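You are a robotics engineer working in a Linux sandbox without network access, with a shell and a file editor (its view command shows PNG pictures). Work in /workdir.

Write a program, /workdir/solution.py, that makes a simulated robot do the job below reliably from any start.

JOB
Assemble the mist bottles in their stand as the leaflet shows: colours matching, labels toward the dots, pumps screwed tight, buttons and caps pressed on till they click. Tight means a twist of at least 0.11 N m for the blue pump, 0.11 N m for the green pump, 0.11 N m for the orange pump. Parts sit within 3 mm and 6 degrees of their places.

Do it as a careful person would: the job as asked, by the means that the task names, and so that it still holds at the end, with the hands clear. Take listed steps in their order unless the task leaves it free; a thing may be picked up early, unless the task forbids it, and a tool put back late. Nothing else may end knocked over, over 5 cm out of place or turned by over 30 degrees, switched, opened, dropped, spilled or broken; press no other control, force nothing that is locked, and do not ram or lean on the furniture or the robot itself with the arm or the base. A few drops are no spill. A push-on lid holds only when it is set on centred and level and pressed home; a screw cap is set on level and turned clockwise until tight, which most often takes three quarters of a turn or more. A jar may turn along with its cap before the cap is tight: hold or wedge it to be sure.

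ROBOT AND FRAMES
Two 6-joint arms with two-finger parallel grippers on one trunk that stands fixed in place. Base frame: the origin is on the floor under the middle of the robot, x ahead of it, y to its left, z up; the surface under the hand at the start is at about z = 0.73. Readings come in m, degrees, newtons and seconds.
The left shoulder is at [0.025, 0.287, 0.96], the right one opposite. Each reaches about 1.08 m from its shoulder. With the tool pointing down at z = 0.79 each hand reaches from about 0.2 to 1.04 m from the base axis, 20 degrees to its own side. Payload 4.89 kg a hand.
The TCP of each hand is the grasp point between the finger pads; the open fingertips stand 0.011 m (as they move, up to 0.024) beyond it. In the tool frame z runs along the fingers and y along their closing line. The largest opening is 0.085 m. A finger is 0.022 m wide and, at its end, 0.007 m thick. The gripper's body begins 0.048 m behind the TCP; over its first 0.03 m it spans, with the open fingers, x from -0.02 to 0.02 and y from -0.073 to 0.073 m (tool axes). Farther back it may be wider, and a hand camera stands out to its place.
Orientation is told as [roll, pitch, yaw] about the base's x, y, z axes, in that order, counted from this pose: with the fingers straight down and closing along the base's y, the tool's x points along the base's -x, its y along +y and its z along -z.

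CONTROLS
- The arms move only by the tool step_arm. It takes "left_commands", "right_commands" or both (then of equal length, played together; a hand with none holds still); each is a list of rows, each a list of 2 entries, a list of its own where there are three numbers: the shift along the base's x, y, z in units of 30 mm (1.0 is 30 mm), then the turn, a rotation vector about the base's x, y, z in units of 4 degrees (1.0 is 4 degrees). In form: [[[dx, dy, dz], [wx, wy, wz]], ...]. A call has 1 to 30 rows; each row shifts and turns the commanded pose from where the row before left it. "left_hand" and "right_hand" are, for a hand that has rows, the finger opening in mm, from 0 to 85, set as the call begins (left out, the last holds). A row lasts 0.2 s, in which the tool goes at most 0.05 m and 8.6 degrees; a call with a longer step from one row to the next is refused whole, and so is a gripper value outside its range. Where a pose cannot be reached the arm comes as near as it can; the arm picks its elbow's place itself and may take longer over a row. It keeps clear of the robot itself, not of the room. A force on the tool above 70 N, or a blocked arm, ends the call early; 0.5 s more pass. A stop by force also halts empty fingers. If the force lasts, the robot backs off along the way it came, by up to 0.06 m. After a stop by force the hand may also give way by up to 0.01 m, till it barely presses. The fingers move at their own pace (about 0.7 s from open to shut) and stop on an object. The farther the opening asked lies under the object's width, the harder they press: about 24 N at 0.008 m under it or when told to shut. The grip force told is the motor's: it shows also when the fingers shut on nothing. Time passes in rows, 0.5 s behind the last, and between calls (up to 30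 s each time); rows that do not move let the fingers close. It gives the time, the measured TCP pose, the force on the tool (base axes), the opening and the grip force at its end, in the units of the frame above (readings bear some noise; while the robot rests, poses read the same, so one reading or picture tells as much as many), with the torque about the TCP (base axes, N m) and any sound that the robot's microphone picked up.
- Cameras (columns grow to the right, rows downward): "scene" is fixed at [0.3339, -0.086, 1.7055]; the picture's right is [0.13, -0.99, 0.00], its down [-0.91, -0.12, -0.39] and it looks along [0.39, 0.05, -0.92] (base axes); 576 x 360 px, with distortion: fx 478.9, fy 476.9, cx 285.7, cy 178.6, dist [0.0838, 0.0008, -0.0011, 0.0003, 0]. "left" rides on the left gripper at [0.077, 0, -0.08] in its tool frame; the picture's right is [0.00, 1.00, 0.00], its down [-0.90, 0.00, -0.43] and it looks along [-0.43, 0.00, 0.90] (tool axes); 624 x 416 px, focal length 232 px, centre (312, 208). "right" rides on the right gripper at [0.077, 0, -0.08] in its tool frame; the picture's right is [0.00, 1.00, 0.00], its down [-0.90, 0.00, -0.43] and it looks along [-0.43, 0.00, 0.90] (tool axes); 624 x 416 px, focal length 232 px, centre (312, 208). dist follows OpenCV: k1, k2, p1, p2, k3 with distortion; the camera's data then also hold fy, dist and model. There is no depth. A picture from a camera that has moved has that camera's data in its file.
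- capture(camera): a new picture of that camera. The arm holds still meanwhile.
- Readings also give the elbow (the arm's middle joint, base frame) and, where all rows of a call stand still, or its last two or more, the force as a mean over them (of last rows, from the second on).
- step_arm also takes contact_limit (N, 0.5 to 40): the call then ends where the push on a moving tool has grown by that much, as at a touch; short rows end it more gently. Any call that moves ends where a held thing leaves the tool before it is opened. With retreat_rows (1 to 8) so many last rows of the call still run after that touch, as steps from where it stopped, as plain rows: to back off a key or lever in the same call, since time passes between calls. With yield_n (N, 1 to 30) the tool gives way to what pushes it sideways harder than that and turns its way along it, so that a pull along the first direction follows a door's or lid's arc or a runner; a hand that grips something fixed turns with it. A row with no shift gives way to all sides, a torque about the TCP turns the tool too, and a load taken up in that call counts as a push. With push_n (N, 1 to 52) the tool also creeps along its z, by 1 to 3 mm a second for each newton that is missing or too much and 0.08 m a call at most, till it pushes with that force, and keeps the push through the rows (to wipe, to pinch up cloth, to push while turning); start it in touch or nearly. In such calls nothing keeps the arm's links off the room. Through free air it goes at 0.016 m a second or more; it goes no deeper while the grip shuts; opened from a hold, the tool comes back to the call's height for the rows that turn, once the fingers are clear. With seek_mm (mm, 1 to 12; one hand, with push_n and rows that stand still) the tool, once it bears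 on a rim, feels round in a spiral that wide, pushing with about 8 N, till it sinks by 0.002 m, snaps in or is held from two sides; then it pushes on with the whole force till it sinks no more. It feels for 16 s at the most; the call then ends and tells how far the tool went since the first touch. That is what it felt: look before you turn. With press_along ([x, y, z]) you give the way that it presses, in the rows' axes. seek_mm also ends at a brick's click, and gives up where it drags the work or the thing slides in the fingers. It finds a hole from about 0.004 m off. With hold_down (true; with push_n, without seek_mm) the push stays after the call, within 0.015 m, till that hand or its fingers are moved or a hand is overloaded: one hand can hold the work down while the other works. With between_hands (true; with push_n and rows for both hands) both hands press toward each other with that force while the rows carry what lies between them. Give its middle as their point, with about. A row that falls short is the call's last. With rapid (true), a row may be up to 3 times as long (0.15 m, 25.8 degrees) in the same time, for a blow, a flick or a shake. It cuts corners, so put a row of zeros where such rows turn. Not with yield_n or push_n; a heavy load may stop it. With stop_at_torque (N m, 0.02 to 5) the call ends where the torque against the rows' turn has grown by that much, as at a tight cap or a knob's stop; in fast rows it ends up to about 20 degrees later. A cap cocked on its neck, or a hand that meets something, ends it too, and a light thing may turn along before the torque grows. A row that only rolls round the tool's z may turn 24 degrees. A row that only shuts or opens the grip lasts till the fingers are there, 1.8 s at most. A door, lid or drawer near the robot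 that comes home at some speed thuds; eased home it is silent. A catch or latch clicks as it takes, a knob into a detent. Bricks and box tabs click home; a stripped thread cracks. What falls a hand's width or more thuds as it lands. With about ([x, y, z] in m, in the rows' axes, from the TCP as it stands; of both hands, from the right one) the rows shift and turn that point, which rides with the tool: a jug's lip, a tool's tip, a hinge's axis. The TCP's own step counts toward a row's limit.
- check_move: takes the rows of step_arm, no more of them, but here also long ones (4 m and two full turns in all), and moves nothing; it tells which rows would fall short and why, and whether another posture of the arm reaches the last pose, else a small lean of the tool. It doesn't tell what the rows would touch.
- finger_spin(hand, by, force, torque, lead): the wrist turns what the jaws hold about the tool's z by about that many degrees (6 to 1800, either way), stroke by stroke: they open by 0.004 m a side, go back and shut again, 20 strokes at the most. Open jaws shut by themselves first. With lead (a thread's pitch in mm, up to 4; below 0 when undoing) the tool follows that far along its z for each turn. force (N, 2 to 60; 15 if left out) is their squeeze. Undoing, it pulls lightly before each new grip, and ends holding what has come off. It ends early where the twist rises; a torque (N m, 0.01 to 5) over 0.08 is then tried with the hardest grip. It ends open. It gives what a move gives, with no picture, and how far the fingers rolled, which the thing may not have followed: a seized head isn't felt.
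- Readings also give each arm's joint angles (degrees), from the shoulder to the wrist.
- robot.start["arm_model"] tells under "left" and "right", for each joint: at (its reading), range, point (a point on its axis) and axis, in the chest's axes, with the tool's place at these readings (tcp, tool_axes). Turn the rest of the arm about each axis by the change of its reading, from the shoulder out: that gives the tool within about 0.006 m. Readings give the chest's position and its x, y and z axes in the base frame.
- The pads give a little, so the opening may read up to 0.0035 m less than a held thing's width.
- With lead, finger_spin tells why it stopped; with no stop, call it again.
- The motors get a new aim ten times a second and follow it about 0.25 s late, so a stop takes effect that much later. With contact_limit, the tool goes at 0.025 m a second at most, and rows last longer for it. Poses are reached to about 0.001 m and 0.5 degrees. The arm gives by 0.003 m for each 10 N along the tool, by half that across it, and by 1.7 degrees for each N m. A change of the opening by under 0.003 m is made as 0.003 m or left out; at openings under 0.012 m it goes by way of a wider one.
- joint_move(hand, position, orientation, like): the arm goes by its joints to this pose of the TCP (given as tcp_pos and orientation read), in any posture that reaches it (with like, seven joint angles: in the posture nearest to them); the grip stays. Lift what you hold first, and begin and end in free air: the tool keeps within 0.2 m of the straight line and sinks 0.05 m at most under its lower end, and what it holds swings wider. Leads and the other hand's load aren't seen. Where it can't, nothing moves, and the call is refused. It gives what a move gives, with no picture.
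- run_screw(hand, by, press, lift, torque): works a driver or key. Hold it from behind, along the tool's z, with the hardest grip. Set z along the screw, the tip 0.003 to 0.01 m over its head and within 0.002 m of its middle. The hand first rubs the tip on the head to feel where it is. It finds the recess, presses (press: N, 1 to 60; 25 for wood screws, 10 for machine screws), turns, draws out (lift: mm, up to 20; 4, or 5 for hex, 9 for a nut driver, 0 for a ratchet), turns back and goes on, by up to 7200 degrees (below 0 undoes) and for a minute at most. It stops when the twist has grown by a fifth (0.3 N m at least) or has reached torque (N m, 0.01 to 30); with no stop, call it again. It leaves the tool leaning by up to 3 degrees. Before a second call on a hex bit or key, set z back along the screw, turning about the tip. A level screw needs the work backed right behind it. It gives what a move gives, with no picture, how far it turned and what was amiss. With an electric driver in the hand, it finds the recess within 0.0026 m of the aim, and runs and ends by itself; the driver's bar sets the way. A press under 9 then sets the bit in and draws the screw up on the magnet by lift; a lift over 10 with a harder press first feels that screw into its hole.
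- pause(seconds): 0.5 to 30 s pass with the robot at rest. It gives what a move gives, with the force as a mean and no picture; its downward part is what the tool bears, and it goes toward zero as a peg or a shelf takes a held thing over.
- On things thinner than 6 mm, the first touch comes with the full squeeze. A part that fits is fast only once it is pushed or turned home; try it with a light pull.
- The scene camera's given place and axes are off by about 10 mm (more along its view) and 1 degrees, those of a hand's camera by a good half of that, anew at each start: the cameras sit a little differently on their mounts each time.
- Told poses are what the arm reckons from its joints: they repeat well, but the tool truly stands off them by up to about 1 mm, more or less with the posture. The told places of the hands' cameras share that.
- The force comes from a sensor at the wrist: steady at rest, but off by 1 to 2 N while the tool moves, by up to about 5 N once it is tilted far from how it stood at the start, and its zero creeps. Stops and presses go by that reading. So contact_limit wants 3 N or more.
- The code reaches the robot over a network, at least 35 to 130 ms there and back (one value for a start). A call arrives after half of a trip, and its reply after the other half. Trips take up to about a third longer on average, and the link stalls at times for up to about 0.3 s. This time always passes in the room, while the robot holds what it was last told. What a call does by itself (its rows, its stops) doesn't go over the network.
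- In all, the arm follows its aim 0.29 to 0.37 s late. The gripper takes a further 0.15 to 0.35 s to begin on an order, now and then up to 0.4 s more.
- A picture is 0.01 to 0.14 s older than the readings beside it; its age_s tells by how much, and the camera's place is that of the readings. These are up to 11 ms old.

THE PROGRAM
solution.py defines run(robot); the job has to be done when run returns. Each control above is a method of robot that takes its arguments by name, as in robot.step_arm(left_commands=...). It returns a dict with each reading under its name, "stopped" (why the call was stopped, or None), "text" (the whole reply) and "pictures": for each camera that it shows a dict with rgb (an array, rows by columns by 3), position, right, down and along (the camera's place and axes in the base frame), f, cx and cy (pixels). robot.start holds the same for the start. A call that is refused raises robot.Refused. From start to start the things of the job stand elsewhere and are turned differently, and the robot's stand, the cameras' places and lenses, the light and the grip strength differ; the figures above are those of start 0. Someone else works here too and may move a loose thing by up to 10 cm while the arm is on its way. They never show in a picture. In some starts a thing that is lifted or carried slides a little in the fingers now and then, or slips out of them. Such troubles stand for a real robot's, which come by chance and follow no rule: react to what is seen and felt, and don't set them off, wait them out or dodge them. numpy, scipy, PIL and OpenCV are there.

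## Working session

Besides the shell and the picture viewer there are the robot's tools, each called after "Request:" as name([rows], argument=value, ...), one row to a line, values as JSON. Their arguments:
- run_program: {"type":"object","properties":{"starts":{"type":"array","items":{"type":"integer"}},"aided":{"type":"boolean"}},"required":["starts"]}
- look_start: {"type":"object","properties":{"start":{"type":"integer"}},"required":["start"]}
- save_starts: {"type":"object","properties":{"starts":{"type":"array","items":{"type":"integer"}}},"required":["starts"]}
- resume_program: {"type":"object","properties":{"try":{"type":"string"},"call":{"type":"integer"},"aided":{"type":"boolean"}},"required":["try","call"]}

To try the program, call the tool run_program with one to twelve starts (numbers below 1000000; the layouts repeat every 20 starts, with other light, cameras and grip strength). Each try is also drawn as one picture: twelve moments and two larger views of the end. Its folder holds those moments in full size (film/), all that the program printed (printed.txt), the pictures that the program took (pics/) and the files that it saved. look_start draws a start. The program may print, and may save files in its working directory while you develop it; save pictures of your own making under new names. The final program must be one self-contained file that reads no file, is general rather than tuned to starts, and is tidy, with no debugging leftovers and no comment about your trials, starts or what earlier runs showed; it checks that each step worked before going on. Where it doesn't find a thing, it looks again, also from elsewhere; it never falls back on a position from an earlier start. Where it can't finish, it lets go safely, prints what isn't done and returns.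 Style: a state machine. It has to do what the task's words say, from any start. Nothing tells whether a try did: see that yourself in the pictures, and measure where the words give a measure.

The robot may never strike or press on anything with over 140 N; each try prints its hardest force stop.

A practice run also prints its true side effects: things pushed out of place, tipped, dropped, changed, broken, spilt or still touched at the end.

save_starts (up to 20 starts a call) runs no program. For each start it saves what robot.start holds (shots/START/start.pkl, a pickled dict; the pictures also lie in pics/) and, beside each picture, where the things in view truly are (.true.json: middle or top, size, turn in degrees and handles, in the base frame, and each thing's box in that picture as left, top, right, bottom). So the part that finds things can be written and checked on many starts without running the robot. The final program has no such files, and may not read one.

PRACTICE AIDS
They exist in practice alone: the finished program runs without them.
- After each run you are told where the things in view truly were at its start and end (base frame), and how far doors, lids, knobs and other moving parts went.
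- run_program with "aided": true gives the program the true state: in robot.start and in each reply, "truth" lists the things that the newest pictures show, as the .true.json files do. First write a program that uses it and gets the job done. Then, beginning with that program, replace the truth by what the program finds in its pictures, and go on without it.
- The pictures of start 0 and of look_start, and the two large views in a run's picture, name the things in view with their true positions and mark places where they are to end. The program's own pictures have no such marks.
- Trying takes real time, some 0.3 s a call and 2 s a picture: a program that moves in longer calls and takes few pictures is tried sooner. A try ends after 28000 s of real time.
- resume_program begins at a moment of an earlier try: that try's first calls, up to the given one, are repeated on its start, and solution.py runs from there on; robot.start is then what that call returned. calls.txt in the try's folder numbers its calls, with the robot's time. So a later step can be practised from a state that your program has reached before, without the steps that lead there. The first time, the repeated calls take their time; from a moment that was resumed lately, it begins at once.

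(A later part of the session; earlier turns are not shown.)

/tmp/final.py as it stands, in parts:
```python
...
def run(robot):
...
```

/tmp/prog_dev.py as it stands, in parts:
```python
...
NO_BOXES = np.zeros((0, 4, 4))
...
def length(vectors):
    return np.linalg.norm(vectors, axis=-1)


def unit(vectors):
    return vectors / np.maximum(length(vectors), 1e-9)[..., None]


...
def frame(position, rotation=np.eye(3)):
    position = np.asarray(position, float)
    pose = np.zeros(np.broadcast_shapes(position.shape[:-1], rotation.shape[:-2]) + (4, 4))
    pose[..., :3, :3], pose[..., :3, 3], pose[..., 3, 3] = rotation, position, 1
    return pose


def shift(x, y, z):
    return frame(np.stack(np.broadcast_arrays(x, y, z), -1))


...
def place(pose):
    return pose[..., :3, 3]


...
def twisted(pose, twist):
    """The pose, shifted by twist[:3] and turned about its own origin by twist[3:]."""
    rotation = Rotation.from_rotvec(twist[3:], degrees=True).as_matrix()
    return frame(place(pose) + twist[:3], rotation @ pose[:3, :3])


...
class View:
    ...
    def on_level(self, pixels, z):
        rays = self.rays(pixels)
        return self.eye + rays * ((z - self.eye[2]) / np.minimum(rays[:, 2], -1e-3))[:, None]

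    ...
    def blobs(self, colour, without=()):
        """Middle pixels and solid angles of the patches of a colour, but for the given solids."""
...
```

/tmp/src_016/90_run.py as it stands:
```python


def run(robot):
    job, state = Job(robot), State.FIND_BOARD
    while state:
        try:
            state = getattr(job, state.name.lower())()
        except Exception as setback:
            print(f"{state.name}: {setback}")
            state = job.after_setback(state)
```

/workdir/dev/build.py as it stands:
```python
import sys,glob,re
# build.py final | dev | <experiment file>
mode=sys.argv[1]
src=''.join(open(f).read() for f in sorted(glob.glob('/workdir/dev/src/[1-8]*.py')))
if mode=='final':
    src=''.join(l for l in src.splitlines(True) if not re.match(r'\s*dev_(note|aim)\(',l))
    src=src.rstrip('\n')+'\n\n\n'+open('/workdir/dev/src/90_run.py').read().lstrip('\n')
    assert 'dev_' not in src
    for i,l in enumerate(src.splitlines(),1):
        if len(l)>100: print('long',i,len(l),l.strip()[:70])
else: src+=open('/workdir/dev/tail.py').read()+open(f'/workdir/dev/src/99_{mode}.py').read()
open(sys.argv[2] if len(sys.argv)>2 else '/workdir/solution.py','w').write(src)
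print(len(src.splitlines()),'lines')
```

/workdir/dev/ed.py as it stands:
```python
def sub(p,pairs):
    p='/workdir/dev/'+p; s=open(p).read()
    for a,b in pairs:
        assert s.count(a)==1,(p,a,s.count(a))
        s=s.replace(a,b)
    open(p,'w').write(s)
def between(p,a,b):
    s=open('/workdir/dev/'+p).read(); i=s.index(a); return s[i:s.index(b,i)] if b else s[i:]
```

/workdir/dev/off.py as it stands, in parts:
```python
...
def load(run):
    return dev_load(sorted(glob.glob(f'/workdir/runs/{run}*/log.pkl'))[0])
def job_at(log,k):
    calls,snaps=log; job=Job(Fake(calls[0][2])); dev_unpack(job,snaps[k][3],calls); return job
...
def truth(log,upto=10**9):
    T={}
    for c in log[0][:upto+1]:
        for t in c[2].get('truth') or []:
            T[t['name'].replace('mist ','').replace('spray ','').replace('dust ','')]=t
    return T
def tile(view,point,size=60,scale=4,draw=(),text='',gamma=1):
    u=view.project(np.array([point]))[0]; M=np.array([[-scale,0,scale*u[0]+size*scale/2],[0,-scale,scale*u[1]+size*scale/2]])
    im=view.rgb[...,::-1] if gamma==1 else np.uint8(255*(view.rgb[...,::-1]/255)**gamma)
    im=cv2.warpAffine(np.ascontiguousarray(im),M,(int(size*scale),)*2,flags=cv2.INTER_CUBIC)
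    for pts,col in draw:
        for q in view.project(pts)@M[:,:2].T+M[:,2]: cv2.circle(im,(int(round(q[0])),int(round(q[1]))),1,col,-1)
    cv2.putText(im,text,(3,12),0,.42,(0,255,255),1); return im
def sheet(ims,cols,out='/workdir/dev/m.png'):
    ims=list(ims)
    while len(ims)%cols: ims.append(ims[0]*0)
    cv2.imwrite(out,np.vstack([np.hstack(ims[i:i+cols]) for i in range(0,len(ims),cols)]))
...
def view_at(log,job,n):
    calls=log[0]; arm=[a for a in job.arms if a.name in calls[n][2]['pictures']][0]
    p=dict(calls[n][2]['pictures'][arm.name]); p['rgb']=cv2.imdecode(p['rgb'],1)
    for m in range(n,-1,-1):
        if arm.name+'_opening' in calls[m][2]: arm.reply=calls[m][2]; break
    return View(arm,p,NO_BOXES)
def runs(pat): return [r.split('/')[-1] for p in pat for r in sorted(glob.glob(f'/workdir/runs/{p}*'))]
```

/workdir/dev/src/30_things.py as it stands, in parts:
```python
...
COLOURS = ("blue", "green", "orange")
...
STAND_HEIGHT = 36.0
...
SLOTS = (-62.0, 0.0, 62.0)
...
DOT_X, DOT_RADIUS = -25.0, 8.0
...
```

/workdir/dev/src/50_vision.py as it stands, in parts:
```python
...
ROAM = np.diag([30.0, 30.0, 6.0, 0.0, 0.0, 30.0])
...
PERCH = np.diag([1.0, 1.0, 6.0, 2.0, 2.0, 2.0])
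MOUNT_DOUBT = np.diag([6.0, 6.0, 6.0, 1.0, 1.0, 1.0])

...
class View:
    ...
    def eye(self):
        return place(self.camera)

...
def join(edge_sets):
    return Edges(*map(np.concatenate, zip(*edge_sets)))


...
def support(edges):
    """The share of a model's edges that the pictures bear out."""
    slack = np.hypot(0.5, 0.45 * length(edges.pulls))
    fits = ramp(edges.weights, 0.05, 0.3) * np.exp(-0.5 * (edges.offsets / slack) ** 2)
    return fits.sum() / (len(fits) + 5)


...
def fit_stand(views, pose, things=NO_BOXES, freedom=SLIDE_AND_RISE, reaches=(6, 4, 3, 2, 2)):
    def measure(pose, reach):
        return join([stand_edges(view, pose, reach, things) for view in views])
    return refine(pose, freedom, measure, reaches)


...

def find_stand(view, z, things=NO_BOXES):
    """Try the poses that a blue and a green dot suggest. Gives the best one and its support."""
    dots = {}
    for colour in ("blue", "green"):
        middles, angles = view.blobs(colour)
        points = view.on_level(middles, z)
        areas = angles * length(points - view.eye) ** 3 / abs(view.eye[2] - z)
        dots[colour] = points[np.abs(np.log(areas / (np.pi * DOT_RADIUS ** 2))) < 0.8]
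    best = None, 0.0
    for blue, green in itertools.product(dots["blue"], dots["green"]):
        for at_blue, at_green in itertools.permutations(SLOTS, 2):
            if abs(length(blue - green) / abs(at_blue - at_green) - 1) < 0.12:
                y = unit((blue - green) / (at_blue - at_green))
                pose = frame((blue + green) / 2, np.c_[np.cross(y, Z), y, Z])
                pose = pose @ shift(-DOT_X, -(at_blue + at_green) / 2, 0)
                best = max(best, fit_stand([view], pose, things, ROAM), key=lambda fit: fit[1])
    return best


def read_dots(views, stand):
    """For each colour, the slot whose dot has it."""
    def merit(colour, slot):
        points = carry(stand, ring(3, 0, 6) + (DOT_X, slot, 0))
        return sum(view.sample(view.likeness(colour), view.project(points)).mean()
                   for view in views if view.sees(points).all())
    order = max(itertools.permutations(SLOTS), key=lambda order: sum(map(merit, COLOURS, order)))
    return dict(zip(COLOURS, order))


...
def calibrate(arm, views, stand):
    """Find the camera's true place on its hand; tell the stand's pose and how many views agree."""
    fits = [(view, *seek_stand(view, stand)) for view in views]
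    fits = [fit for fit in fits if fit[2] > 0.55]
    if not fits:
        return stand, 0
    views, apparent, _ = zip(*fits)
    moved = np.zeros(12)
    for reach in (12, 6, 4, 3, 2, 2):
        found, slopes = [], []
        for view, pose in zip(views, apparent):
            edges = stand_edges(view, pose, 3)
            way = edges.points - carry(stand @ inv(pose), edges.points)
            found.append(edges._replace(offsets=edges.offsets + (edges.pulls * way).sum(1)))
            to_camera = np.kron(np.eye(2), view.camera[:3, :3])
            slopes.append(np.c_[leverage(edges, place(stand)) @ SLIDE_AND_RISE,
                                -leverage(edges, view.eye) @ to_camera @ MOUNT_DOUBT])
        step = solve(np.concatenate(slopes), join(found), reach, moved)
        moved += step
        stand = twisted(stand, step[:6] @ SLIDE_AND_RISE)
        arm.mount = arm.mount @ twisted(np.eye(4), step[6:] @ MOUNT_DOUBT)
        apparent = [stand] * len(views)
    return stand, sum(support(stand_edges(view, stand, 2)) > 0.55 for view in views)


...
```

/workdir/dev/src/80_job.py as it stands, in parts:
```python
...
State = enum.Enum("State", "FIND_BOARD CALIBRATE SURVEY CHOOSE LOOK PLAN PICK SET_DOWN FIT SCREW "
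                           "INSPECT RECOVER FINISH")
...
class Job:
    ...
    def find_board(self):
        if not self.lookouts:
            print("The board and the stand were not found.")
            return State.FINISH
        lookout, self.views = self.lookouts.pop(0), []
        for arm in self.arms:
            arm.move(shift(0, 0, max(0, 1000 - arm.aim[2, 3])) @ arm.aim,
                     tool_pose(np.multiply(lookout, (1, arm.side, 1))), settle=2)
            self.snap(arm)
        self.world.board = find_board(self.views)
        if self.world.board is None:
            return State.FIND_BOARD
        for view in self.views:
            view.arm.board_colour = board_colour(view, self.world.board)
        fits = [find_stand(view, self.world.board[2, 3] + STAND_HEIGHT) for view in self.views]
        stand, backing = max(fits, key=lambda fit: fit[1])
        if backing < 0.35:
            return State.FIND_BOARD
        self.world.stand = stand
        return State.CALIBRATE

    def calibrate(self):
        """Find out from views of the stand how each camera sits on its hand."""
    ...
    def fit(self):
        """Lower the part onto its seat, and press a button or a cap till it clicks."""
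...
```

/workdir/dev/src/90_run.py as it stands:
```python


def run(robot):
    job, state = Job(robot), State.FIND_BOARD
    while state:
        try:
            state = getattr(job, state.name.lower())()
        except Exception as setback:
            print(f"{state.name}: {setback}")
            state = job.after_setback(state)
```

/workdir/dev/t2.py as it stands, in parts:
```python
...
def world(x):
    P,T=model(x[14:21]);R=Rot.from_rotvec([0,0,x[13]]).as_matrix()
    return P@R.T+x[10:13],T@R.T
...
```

```bash
cd /workdir/dev; python - <<'EOF'
from ed import *
sub('src/50_vision.py',[('''            if abs(length(blue - green) / abs(at_blue - at_green) - 1) < 0.12:
                y = unit((blue - green) / (at_blue - at_green))
                pose = frame((blue + green) / 2, np.c_[np.cross(y, Z), y, Z])
''','''            scale = abs(at_blue - at_green) / max(length(blue - green), 1.0)
            if abs(scale - 1) < 0.3:
                y = unit((blue - green) / (at_blue - at_green))
                middle = view.eye + scale * ((blue + green) / 2 - view.eye)
                pose = frame(middle, np.c_[np.cross(y, Z), y, Z])
'''),('MOUNT_DOUBT = np.diag([6.0, 6.0, 6.0, 1.0, 1.0, 1.0])','MOUNT_DOUBT = np.diag([8.0, 8.0, 12.0, 1.0, 1.0, 1.0])')])
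sub('src/80_job.py',[('''        self.world.stand = stand
        return State.CALIBRATE''','''        self.world.stand = shift(0, 0, level - stand[2, 3]) @ stand
        return State.CALIBRATE'''),
('''        fits = [find_stand(view, self.world.board[2, 3] + STAND_HEIGHT) for view in self.views]
        stand, backing = max(fits, key=lambda fit: fit[1])
''','''        level = self.world.board[2, 3] + STAND_HEIGHT
        stand, backing = max((find_stand(view, level) for view in self.views),
                             key=lambda fit: fit[1])
''')])
EOF
cat > t45.py <<'EOF'
# calibration with enlarged mount errors
from off import *
import multiprocessing as mp,time
def one(run):
    log=load(run);calls,snaps=log;out=[];rng=np.random.default_rng(int(run.split('start')[1]))
    job=job_at(log,1);w=job.world;S=1000*np.array(truth(log,17)['bottle stand']['centre'])+18*Z
    end=snaps[2][2]
    for arm in job.arms:
        ns=[n for n in range(1,end+1) if calls[n][0]=='capture' and arm.name in calls[n][2]['pictures']]
        if len(ns)<5: continue
        for big in (0,1):
            arm.mount=np.eye(4);E=twisted(np.eye(4),big*(rng.normal(size=6)*(6,6,0,.9,.9,.9)+np.eye(6)[2]*rng.choice([-1,1])*rng.uniform(15,35)))
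            vs=[view_at(log,job,n) for n in ns]
            for v in vs: v.told=v.told@E
            t0=time.process_time();g,b=find_stand(vs[0],778.);g=w.stand if g is None else shift(0,0,778-g[2,3])@g
            ag=[]
            for it in range(3):
                g,n=calibrate(arm,vs,g);ag.append(n)
                if n>=len(vs)-1 and it: break
            out.append('%s %.1f %s/%d %s m%.0f %.0fs'%(arm.name[0],b,ag,len(vs),(place(g)-S).round(1),arm.mount[2,3],time.process_time()-t0))
    return run[4:]+' '+' ; '.join(out)
if __name__=='__main__':
    for r in mp.Pool(2).imap(one,runs(sys.argv[1:])): print(r)
EOF
time python t45.py 019
```

```text
start10 l 0.8 [np.int64(7), np.int64(7)]/7 [0.5 0.5 0.1] m2 6s ; l 0.2 [np.int64(0), np.int64(0), np.int64(0)]/7 [-66.1  44.    0.8] m-19 19s ; r 0.7 [np.int64(7), np.int64(7)]/7 [-0.  -0.3 -1.1] m-9 8s ; r 0.3 [np.int64(0), np.int64(0), np.int64(0)]/7 [-71.8  -3.8   1.5] m-7 23s
start11 l 0.8 [np.int64(7), np.int64(7)]/7 [-0.3 -0.5 -0. ] m-7 3s ; l 0.8 [np.int64(7), np.int64(7)]/7 [-0.3 -0.5 -0. ] m10 3s ; r 0.9 [np.int64(7), np.int64(7)]/7 [ 0.2 -0.1 -0.9] m-4 3s ; r 0.8 [np.int64(7), np.int64(7)]/7 [ 0.2 -0.1 -0.9] m13 5s
start3 l 0.9 [np.int64(7), np.int64(7)]/7 [-0.7 -0.4 -0.1] m-7 2s ; l 0.9 [np.int64(7), np.int64(7)]/7 [-0.7 -0.4 -0.1] m23 2s ; r 0.9 [np.int64(7), np.int64(7)]/7 [ 0.5 -0.3 -0.9] m-4 2s ; r 0.9 [np.int64(7), np.int64(7)]/7 [ 0.5 -0.3 -0.9] m-33 4s
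start33 l 0.9 [np.int64(7), np.int64(7)]/7 [-1.  -1.  -0.5] m19 3s ; l 0.9 [np.int64(7), np.int64(7)]/7 [-1.  -0.9 -0.5] m3 2s ; r 0.9 [np.int64(7), np.int64(7)]/7 [ 0.3  0.6 -1.4] m3 3s ; r 0.9 [np.int64(7), np.int64(7)]/7 [ 0.3  0.6 -1.4] m34 4s
start34 l 0.8 [np.int64(7), np.int64(7)]/7 [-0.8 -0.5 -0.3] m-5 3s ; l 0.8 [np.int64(7), np.int64(7)]/7 [-0.8 -0.5 -0.3] m-38 4s ; r 0.8 [np.int64(7), np.int64(7)]/7 [ 0.3  0.6 -1.7] m7 3s ; r 0.8 [np.int64(7), np.int64(7)]/7 [ 0.3  0.6 -1.7] m-16 4s
start35 l 0.8 [np.int64(6), np.int64(6)]/6 [-0.4  0.  -0.3] m-2 3s ; l 0.8 [np.int64(6), np.int64(6)]/6 [-0.4  0.  -0.3] m13 3s ; r 0.2 [np.int64(0), np.int64(6)]/7 [ 0.5 -0.3 -1.1] m-0 7s ; r 0.2 [np.int64(0), np.int64(0), np.int64(6)]/7 [ 0.6 -0.3 -2. ] m17 17s
start36 l 0.8 [np.int64(7), np.int64(7)]/7 [ 0.1  0.9 -0.2] m-2 2s ; l 0.2 [np.int64(0), np.int64(1), np.int64(7)]/7 [ 0.1  0.9 -0.2] m-21 10s ; r 0.9 [np.int64(7), np.int64(7)]/7 [ 0.7 -0.8 -0.7] m-9 2s ; r 0.8 [np.int64(7), np.int64(7)]/7 [ 0.7 -0.8 -0.7] m-26 3s
start37 l 0.8 [np.int64(7), np.int64(7)]/7 [-0.9 -0.7 -0.3] m2 2s ; l 0.0 [np.int64(7), np.int64(7)]/7 [-0.9 -0.7 -0.3] m-27 3s ; r 0.9 [np.int64(7), np.int64(7)]/7 [ 1.3 -0.1 -1.2] m-0 2s ; r 0.8 [np.int64(7), np.int64(7)]/7 [ 1.3 -0.1 -1.2] m-17 2s
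start38 l 0.9 [np.int64(7), np.int64(7)]/7 [0.4 0.1 0. ] m-5 3s ; l 0.9 [np.int64(7), np.int64(7)]/7 [0.4 0.1 0. ] m18 3s ; r 0.9 [np.int64(7), np.int64(7)]/7 [-1.1 -0.1 -0.9] m2 2s ; r 0.9 [np.int64(7), np.int64(7)]/7 [-1.1 -0.1 -0.9] m20 3s
start39 l 0.9 [np.int64(7), np.int64(7)]/7 [0.1 0.1 0.4] m22 3s ; l 0.9 [np.int64(7), np.int64(7)]/7 [0.1 0.1 0.4] m41 5s
start42 l 0.9 [np.int64(7), np.int64(7)]/7 [-0.1  0.1 -0.4] m-8 3s ; l 0.9 [np.int64(7), np.int64(7)]/7 [-0.1  0.1 -0.4] m-32 3s ; r 0.9 [np.int64(7), np.int64(7)]/7 [-0.4  1.  -0.8] m-6 3s ; r 0.9 [np.int64(7), np.int64(7)]/7 [-0.4  1.  -0.8] m22 3s
start44 l 0.7 [np.int64(7), np.int64(7)]/7 [ 0.3 -0.6 -0.6] m-1 4s ; l 0.7 [np.int64(7), np.int64(7)]/7 [ 0.3 -0.6 -0.6] m28 4s ; r 0.9 [np.int64(7), np.int64(7)]/7 [-0.6  0.8 -0.5] m-5 2s ; r 0.9 [np.int64(6), np.int64(7)]/7 [-0.6  0.8 -0.5] m-35 3s
real	1m48.160s
user	3m26.986s
sys	0m3.354s
```

```bash
cd /workdir/dev; cat > t62.py <<'EOF'
from off import *
run=sys.argv[1]
log=load(run);calls,snaps=log
job=job_at(log,2);w=job.world;S=w.stand
end=snaps[2][2]; ims=[]
for arm in job.arms:
    ns=[n for n in range(1,end+1) if calls[n][0]=='capture' and arm.name in calls[n][2]['pictures']]
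    arm.mount=np.eye(4)
    for n in ns:
        v=view_at(log,job,n); g,b=find_stand(v,778.)
        o=[]
        for colour in COLOURS:
            middles,angles=v.blobs(colour); pts=v.on_level(middles,778.); areas=angles*length(pts-v.eye)**3/abs(v.eye[2]-778)
            d=length(pts-place(S@shift(DOT_X,w.slots[colour],0))); k=d.argmin() if len(d) else None
            o.append('%s d%.0f a%.2f'%(colour,d[k],np.log(areas[k]/201)) if len(d) else '-')
        print(n,'%.2f'%b,o); ims.append(tile(v,place(S),size=length(v.eye-place(S))**-1*232*260,scale=240/(length(v.eye-place(S))**-1*232*260)+1e-6,text=str(n))[:240,:240])
sheet(ims,7)
EOF
python t62.py 019_start10
```

```text
2 0.81 ['blue d5 a-0.56', 'green d6 a-0.71', 'orange d6 a-0.29']
7 0.91 ['blue d6 a-0.10', 'green d5 a-0.13', 'orange d5 a-0.06']
9 0.89 ['blue d5 a-0.22', 'green d4 a-0.34', 'orange d18 a-1.34']
11 0.93 ['blue d5 a-0.13', 'green d5 a-0.34', 'orange d280 a-0.45']
13 0.92 ['blue d4 a-0.13', 'green d5 a-0.31', 'orange d29 a-0.49']
15 0.82 ['blue d9 a-0.21', 'green d9 a-0.26', 'orange d8 a-0.15']
17 0.91 ['blue d4 a-0.14', 'green d5 a-0.29', 'orange d5 a-0.55']
4 0.74 ['blue d8 a-0.69', 'green d8 a-0.78', 'orange d7 a-0.42']
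20 0.84 ['blue d2 a-0.27', 'green d5 a-0.34', 'orange d8 a-0.24']
22 0.85 ['blue d5 a-0.34', 'green d3 a-0.41', 'orange d1 a-0.56']
24 0.89 ['blue d4 a-0.47', 'green d4 a-0.59', 'orange d32 a0.65']
26 0.81 ['blue d7 a-0.43', 'green d5 a-0.36', 'orange d5 a-0.20']
28 0.79 ['blue d8 a-0.44', 'green d6 a-0.49', 'orange d5 a-0.31']
30 0.85 ['blue d5 a-0.37', 'green d3 a-0.46', 'orange d3 a-0.28']
```

View /workdir/dev/m.png

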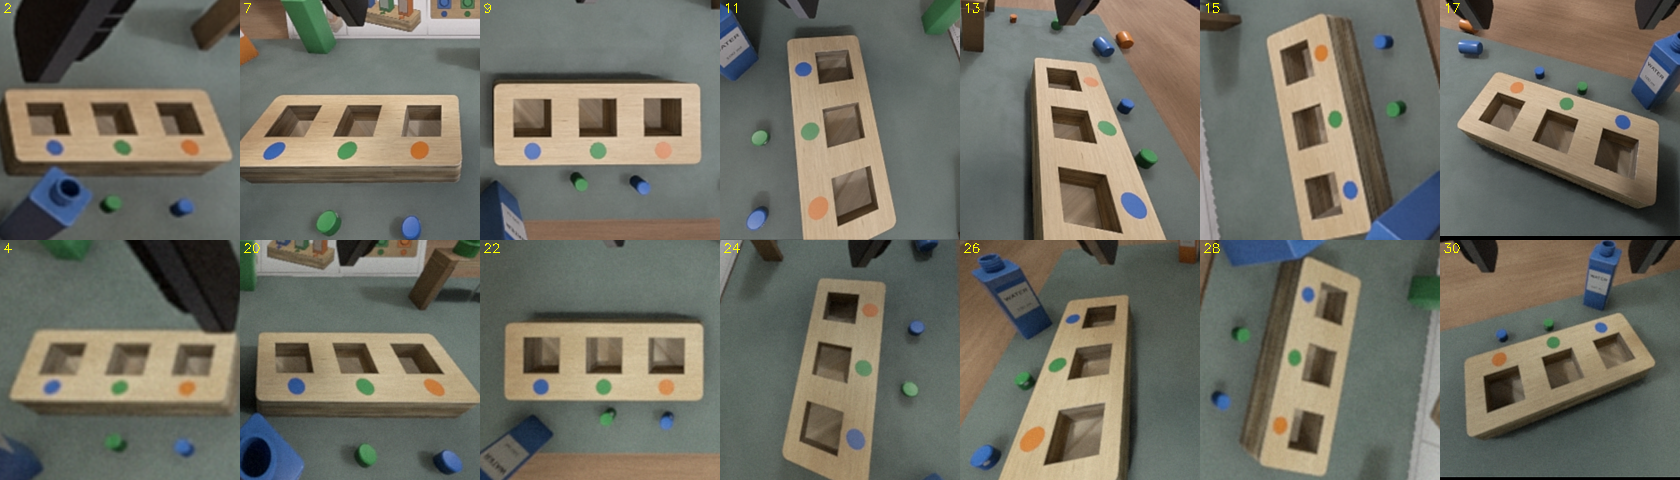

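```bash
cd /workdir/dev; python - <<'EOF'
from ed import *
old=between('src/50_vision.py','def find_stand','def read_dots')
sub('src/50_vision.py',[(old,'''def find_stand(view, z, things=NO_BOXES):
    """Try the poses that pairs of dots suggest. Gives the best one and its support."""
    dots = []
    for colour in COLOURS:
        middles, angles = view.blobs(colour)
        points = view.on_level(middles, z)
        areas = angles * length(points - view.eye) ** 3 / abs(view.eye[2] - z)
        dots.append(points[np.abs(np.log(areas / (np.pi * DOT_RADIUS ** 2)) + 0.3) < 1.0])
    best = None, 0.0
    for first, second in itertools.combinations(dots, 2):
        for a, b, slots in itertools.product(first, second, itertools.permutations(SLOTS, 2)):
            scale = abs(slots[0] - slots[1]) / max(length(a - b), 1.0)
            if abs(scale - 1) < 0.3 and best[1] < 0.75:
                y = unit((a - b) / (slots[0] - slots[1]))
                pose = frame(view.eye + scale * ((a + b) / 2 - view.eye),
                             np.c_[np.cross(y, Z), y, Z]) @ shift(-DOT_X, -np.mean(slots), 0)
                best = max(best, fit_stand([view], pose, things, ROAM), key=lambda fit: fit[1])
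    return best


'''),('''    views, apparent, _ = zip(*fits)
    moved = np.zeros(12)
''','''    views, apparent, backing = zip(*fits)
    middle = np.median(place(np.array(apparent)), 0)
    stand = frame((*middle[:2], stand[2, 3]), apparent[np.argmax(backing)][:3, :3])
    moved = np.zeros(12)
''')])
EOF
sed -i 's/ag.append(n)/ag.append(int(n))/; s/if n>=len(vs)-1 and it: break/if n>=len(vs)-1: break/' t45.py; time python t45.py 019 018_start2
```

```text
start10 l 0.8 [7]/7 [0.5 0.5 0.1] m2 2s ; l 0.8 [7]/7 [0.5 0.5 0.1] m-29 2s ; r 0.7 [7]/7 [-0.  -0.3 -1.1] m-9 4s ; r 0.7 [7]/7 [-0.  -0.3 -1.1] m-38 10s
start11 l 0.8 [7]/7 [-0.3 -0.5  0. ] m-7 2s ; l 0.8 [7]/7 [-0.3 -0.5 -0. ] m10 2s ; r 0.9 [7]/7 [ 0.2 -0.1 -0.9] m-4 3s ; r 0.8 [7]/7 [ 0.2 -0.1 -0.9] m13 5s
start3 l 0.9 [7]/7 [-0.7 -0.4 -0.1] m-7 1s ; l 0.9 [7]/7 [-0.7 -0.4 -0.1] m23 1s ; r 0.9 [7]/7 [ 0.5 -0.3 -0.8] m-4 1s ; r 0.9 [7]/7 [ 0.5 -0.4 -0.8] m-33 3s
start33 l 0.9 [7]/7 [-1.  -0.9 -0.5] m19 1s ; l 0.9 [7]/7 [-1.  -0.9 -0.5] m3 1s ; r 0.9 [7]/7 [ 0.3  0.6 -1.4] m3 1s ; r 0.9 [7]/7 [ 0.3  0.6 -1.4] m34 4s
start34 l 0.8 [7]/7 [-0.8 -0.5 -0.3] m-5 2s ; l 0.8 [7]/7 [-0.8 -0.5 -0.3] m-38 2s ; r 0.8 [7]/7 [ 0.3  0.6 -1.7] m7 1s ; r 0.8 [7]/7 [ 0.3  0.6 -1.7] m-16 4s
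start35 l 0.8 [6]/6 [-0.4  0.1 -0.3] m-2 2s ; l 0.8 [6]/6 [-0.4  0.1 -0.3] m13 1s ; r 0.2 [6]/7 [ 0.5 -0.3 -1.1] m-0 2s ; r 0.2 [6]/7 [ 0.5 -0.3 -1.1] m17 11s
start36 l 0.8 [7]/7 [ 0.1  0.9 -0.2] m-2 2s ; l 0.8 [7]/7 [ 0.1  0.9 -0.2] m-21 1s ; r 0.9 [7]/7 [ 0.7 -0.8 -0.7] m-9 2s ; r 0.8 [7]/7 [ 0.7 -0.8 -0.7] m-26 1s
start37 l 0.8 [7]/7 [-0.9 -0.7 -0.3] m2 1s ; l 0.8 [6]/7 [-1.  -0.7 -0.4] m-27 2s ; r 0.9 [7]/7 [ 1.3 -0.1 -1.1] m-0 1s ; r 0.8 [7]/7 [ 1.3 -0.1 -1.2] m-17 1s
start38 l 0.9 [7]/7 [0.4 0.1 0. ] m-5 1s ; l 0.9 [7]/7 [0.4 0.1 0. ] m18 2s ; r 0.9 [7]/7 [-1.1 -0.1 -0.9] m2 1s ; r 0.9 [7]/7 [-1.2 -0.1 -0.9] m19 1s
start39 l 0.9 [7]/7 [0.1 0.1 0.4] m22 1s ; l 0.9 [7]/7 [0.1 0.1 0.4] m41 4s
start42 l 0.9 [7]/7 [-0.1  0.1 -0.4] m-8 1s ; l 0.9 [7]/7 [-0.1  0.1 -0.4] m-32 2s ; r 0.9 [7]/7 [-0.4  1.  -0.8] m-6 1s ; r 0.9 [7]/7 [-0.4  1.  -0.8] m22 1s
start44 l 0.7 [7]/7 [ 0.3 -0.6 -0.6] m-1 4s ; l 0.7 [7]/7 [ 0.3 -0.6 -0.6] m28 4s ; r 0.9 [7]/7 [-0.6  0.8 -0.5] m-5 2s ; r 0.9 [7]/7 [-0.6  0.8 -0.5] m-35 3s
start20 l 0.8 [7]/7 [ 0.1 -1.1 -0.5] m-5 1s ; l 0.8 [7]/7 [ 0.1 -1.1 -0.5] m11 1s ; r 0.7 [6]/6 [-0.5  0.1 -1.3] m0 3s ; r 0.6 [6]/6 [-0.5  0.1 -1.3] m-17 5s
start23 l 0.9 [7]/7 [ 0.8 -0.4 -0.2] m0 2s ; l 0.9 [7]/7 [ 0.8 -0.4 -0.2] m21 1s ; r 0.8 [7]/7 [-1.3  1.  -0.7] m-7 1s ; r 0.8 [7]/7 [-1.3  1.  -0.7] m-39 1s
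start24 l 0.8 [7]/7 [-0.5  0.7 -0.5] m13 1s ; l 0.8 [7]/7 [-0.5  0.7 -0.5] m-18 1s ; r 0.9 [7]/7 [-0.1 -0.4 -0.9] m9 1s ; r 0.8 [7]/7 [-0.1 -0.4 -0.9] m34 5s
start25 l 0.9 [7]/7 [ 0.6  0.8 -0.3] m9 1s ; l 0.9 [7]/7 [ 0.6  0.8 -0.3] m-9 1s ; r 0.8 [7]/7 [-0.9 -0.  -0.9] m-3 1s ; r 0.7 [7]/7 [-0.9 -0.  -0.9] m20 9s
start26 l 0.7 [7]/7 [ 0.4  0.  -1.5] m-5 5s ; l 0.7 [7]/7 [ 0.4  0.  -1.4] m-24 9s ; r 0.8 [7]/7 [-0.6 -0.6 -1.1] m1 1s ; r 0.8 [7]/7 [-0.6 -0.6 -1.1] m-19 2s
start27 l 0.2 [6]/7 [-0.4  1.4 -1.3] m-12 4s ; l 0.2 [6]/7 [-0.4  1.4 -1.4] m9 8s ; r 0.9 [7]/7 [-0.7 -0.6 -1.3] m8 1s ; r 0.8 [7]/7 [-0.7 -0.6 -1.3] m-7 9s
start28 l 0.9 [6]/6 [-0.4  1.4  0.2] m-1 1s ; l 0.9 [6]/6 [-0.4  1.4  0.2] m-36 1s ; r 0.9 [7]/7 [ 0.8 -0.  -0.5] m6 1s ; r 0.9 [7]/7 [ 0.8 -0.  -0.5] m41 4s
start29 l 0.8 [7]/7 [ 0.6  0.1 -0.1] m-7 1s ; l 0.8 [7]/7 [ 0.6  0.1 -0.1] m21 7s ; r 0.9 [7]/7 [-0.4 -0.8 -0.7] m1 1s ; r 0.7 [7]/7 [-0.4 -0.8 -0.7] m21 11s
real	2m0.779s
user	3m39.119s
sys	0m3.830s
```

```bash
cd /workdir/dev; python build.py final /tmp/final.py && python lint.py /tmp/final.py; python build.py dev
```

```text
1974 lines
unused top []
tool_pose shadows {'yaw', 'roll', 'pitch'}
measured shadows {'roll', 'yaw', 'pitch'}
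move UNDEFINED {'step', 'settle', 'opening'}
rest_tool shadows {'pitch'}
endings shadows {'pitch'}
bracing_tools shadows {'yaw', 'pitch'}
calibrate shadows {'roll', 'yaw', 'pitch'}
attrs never read set()
2128 lines
```

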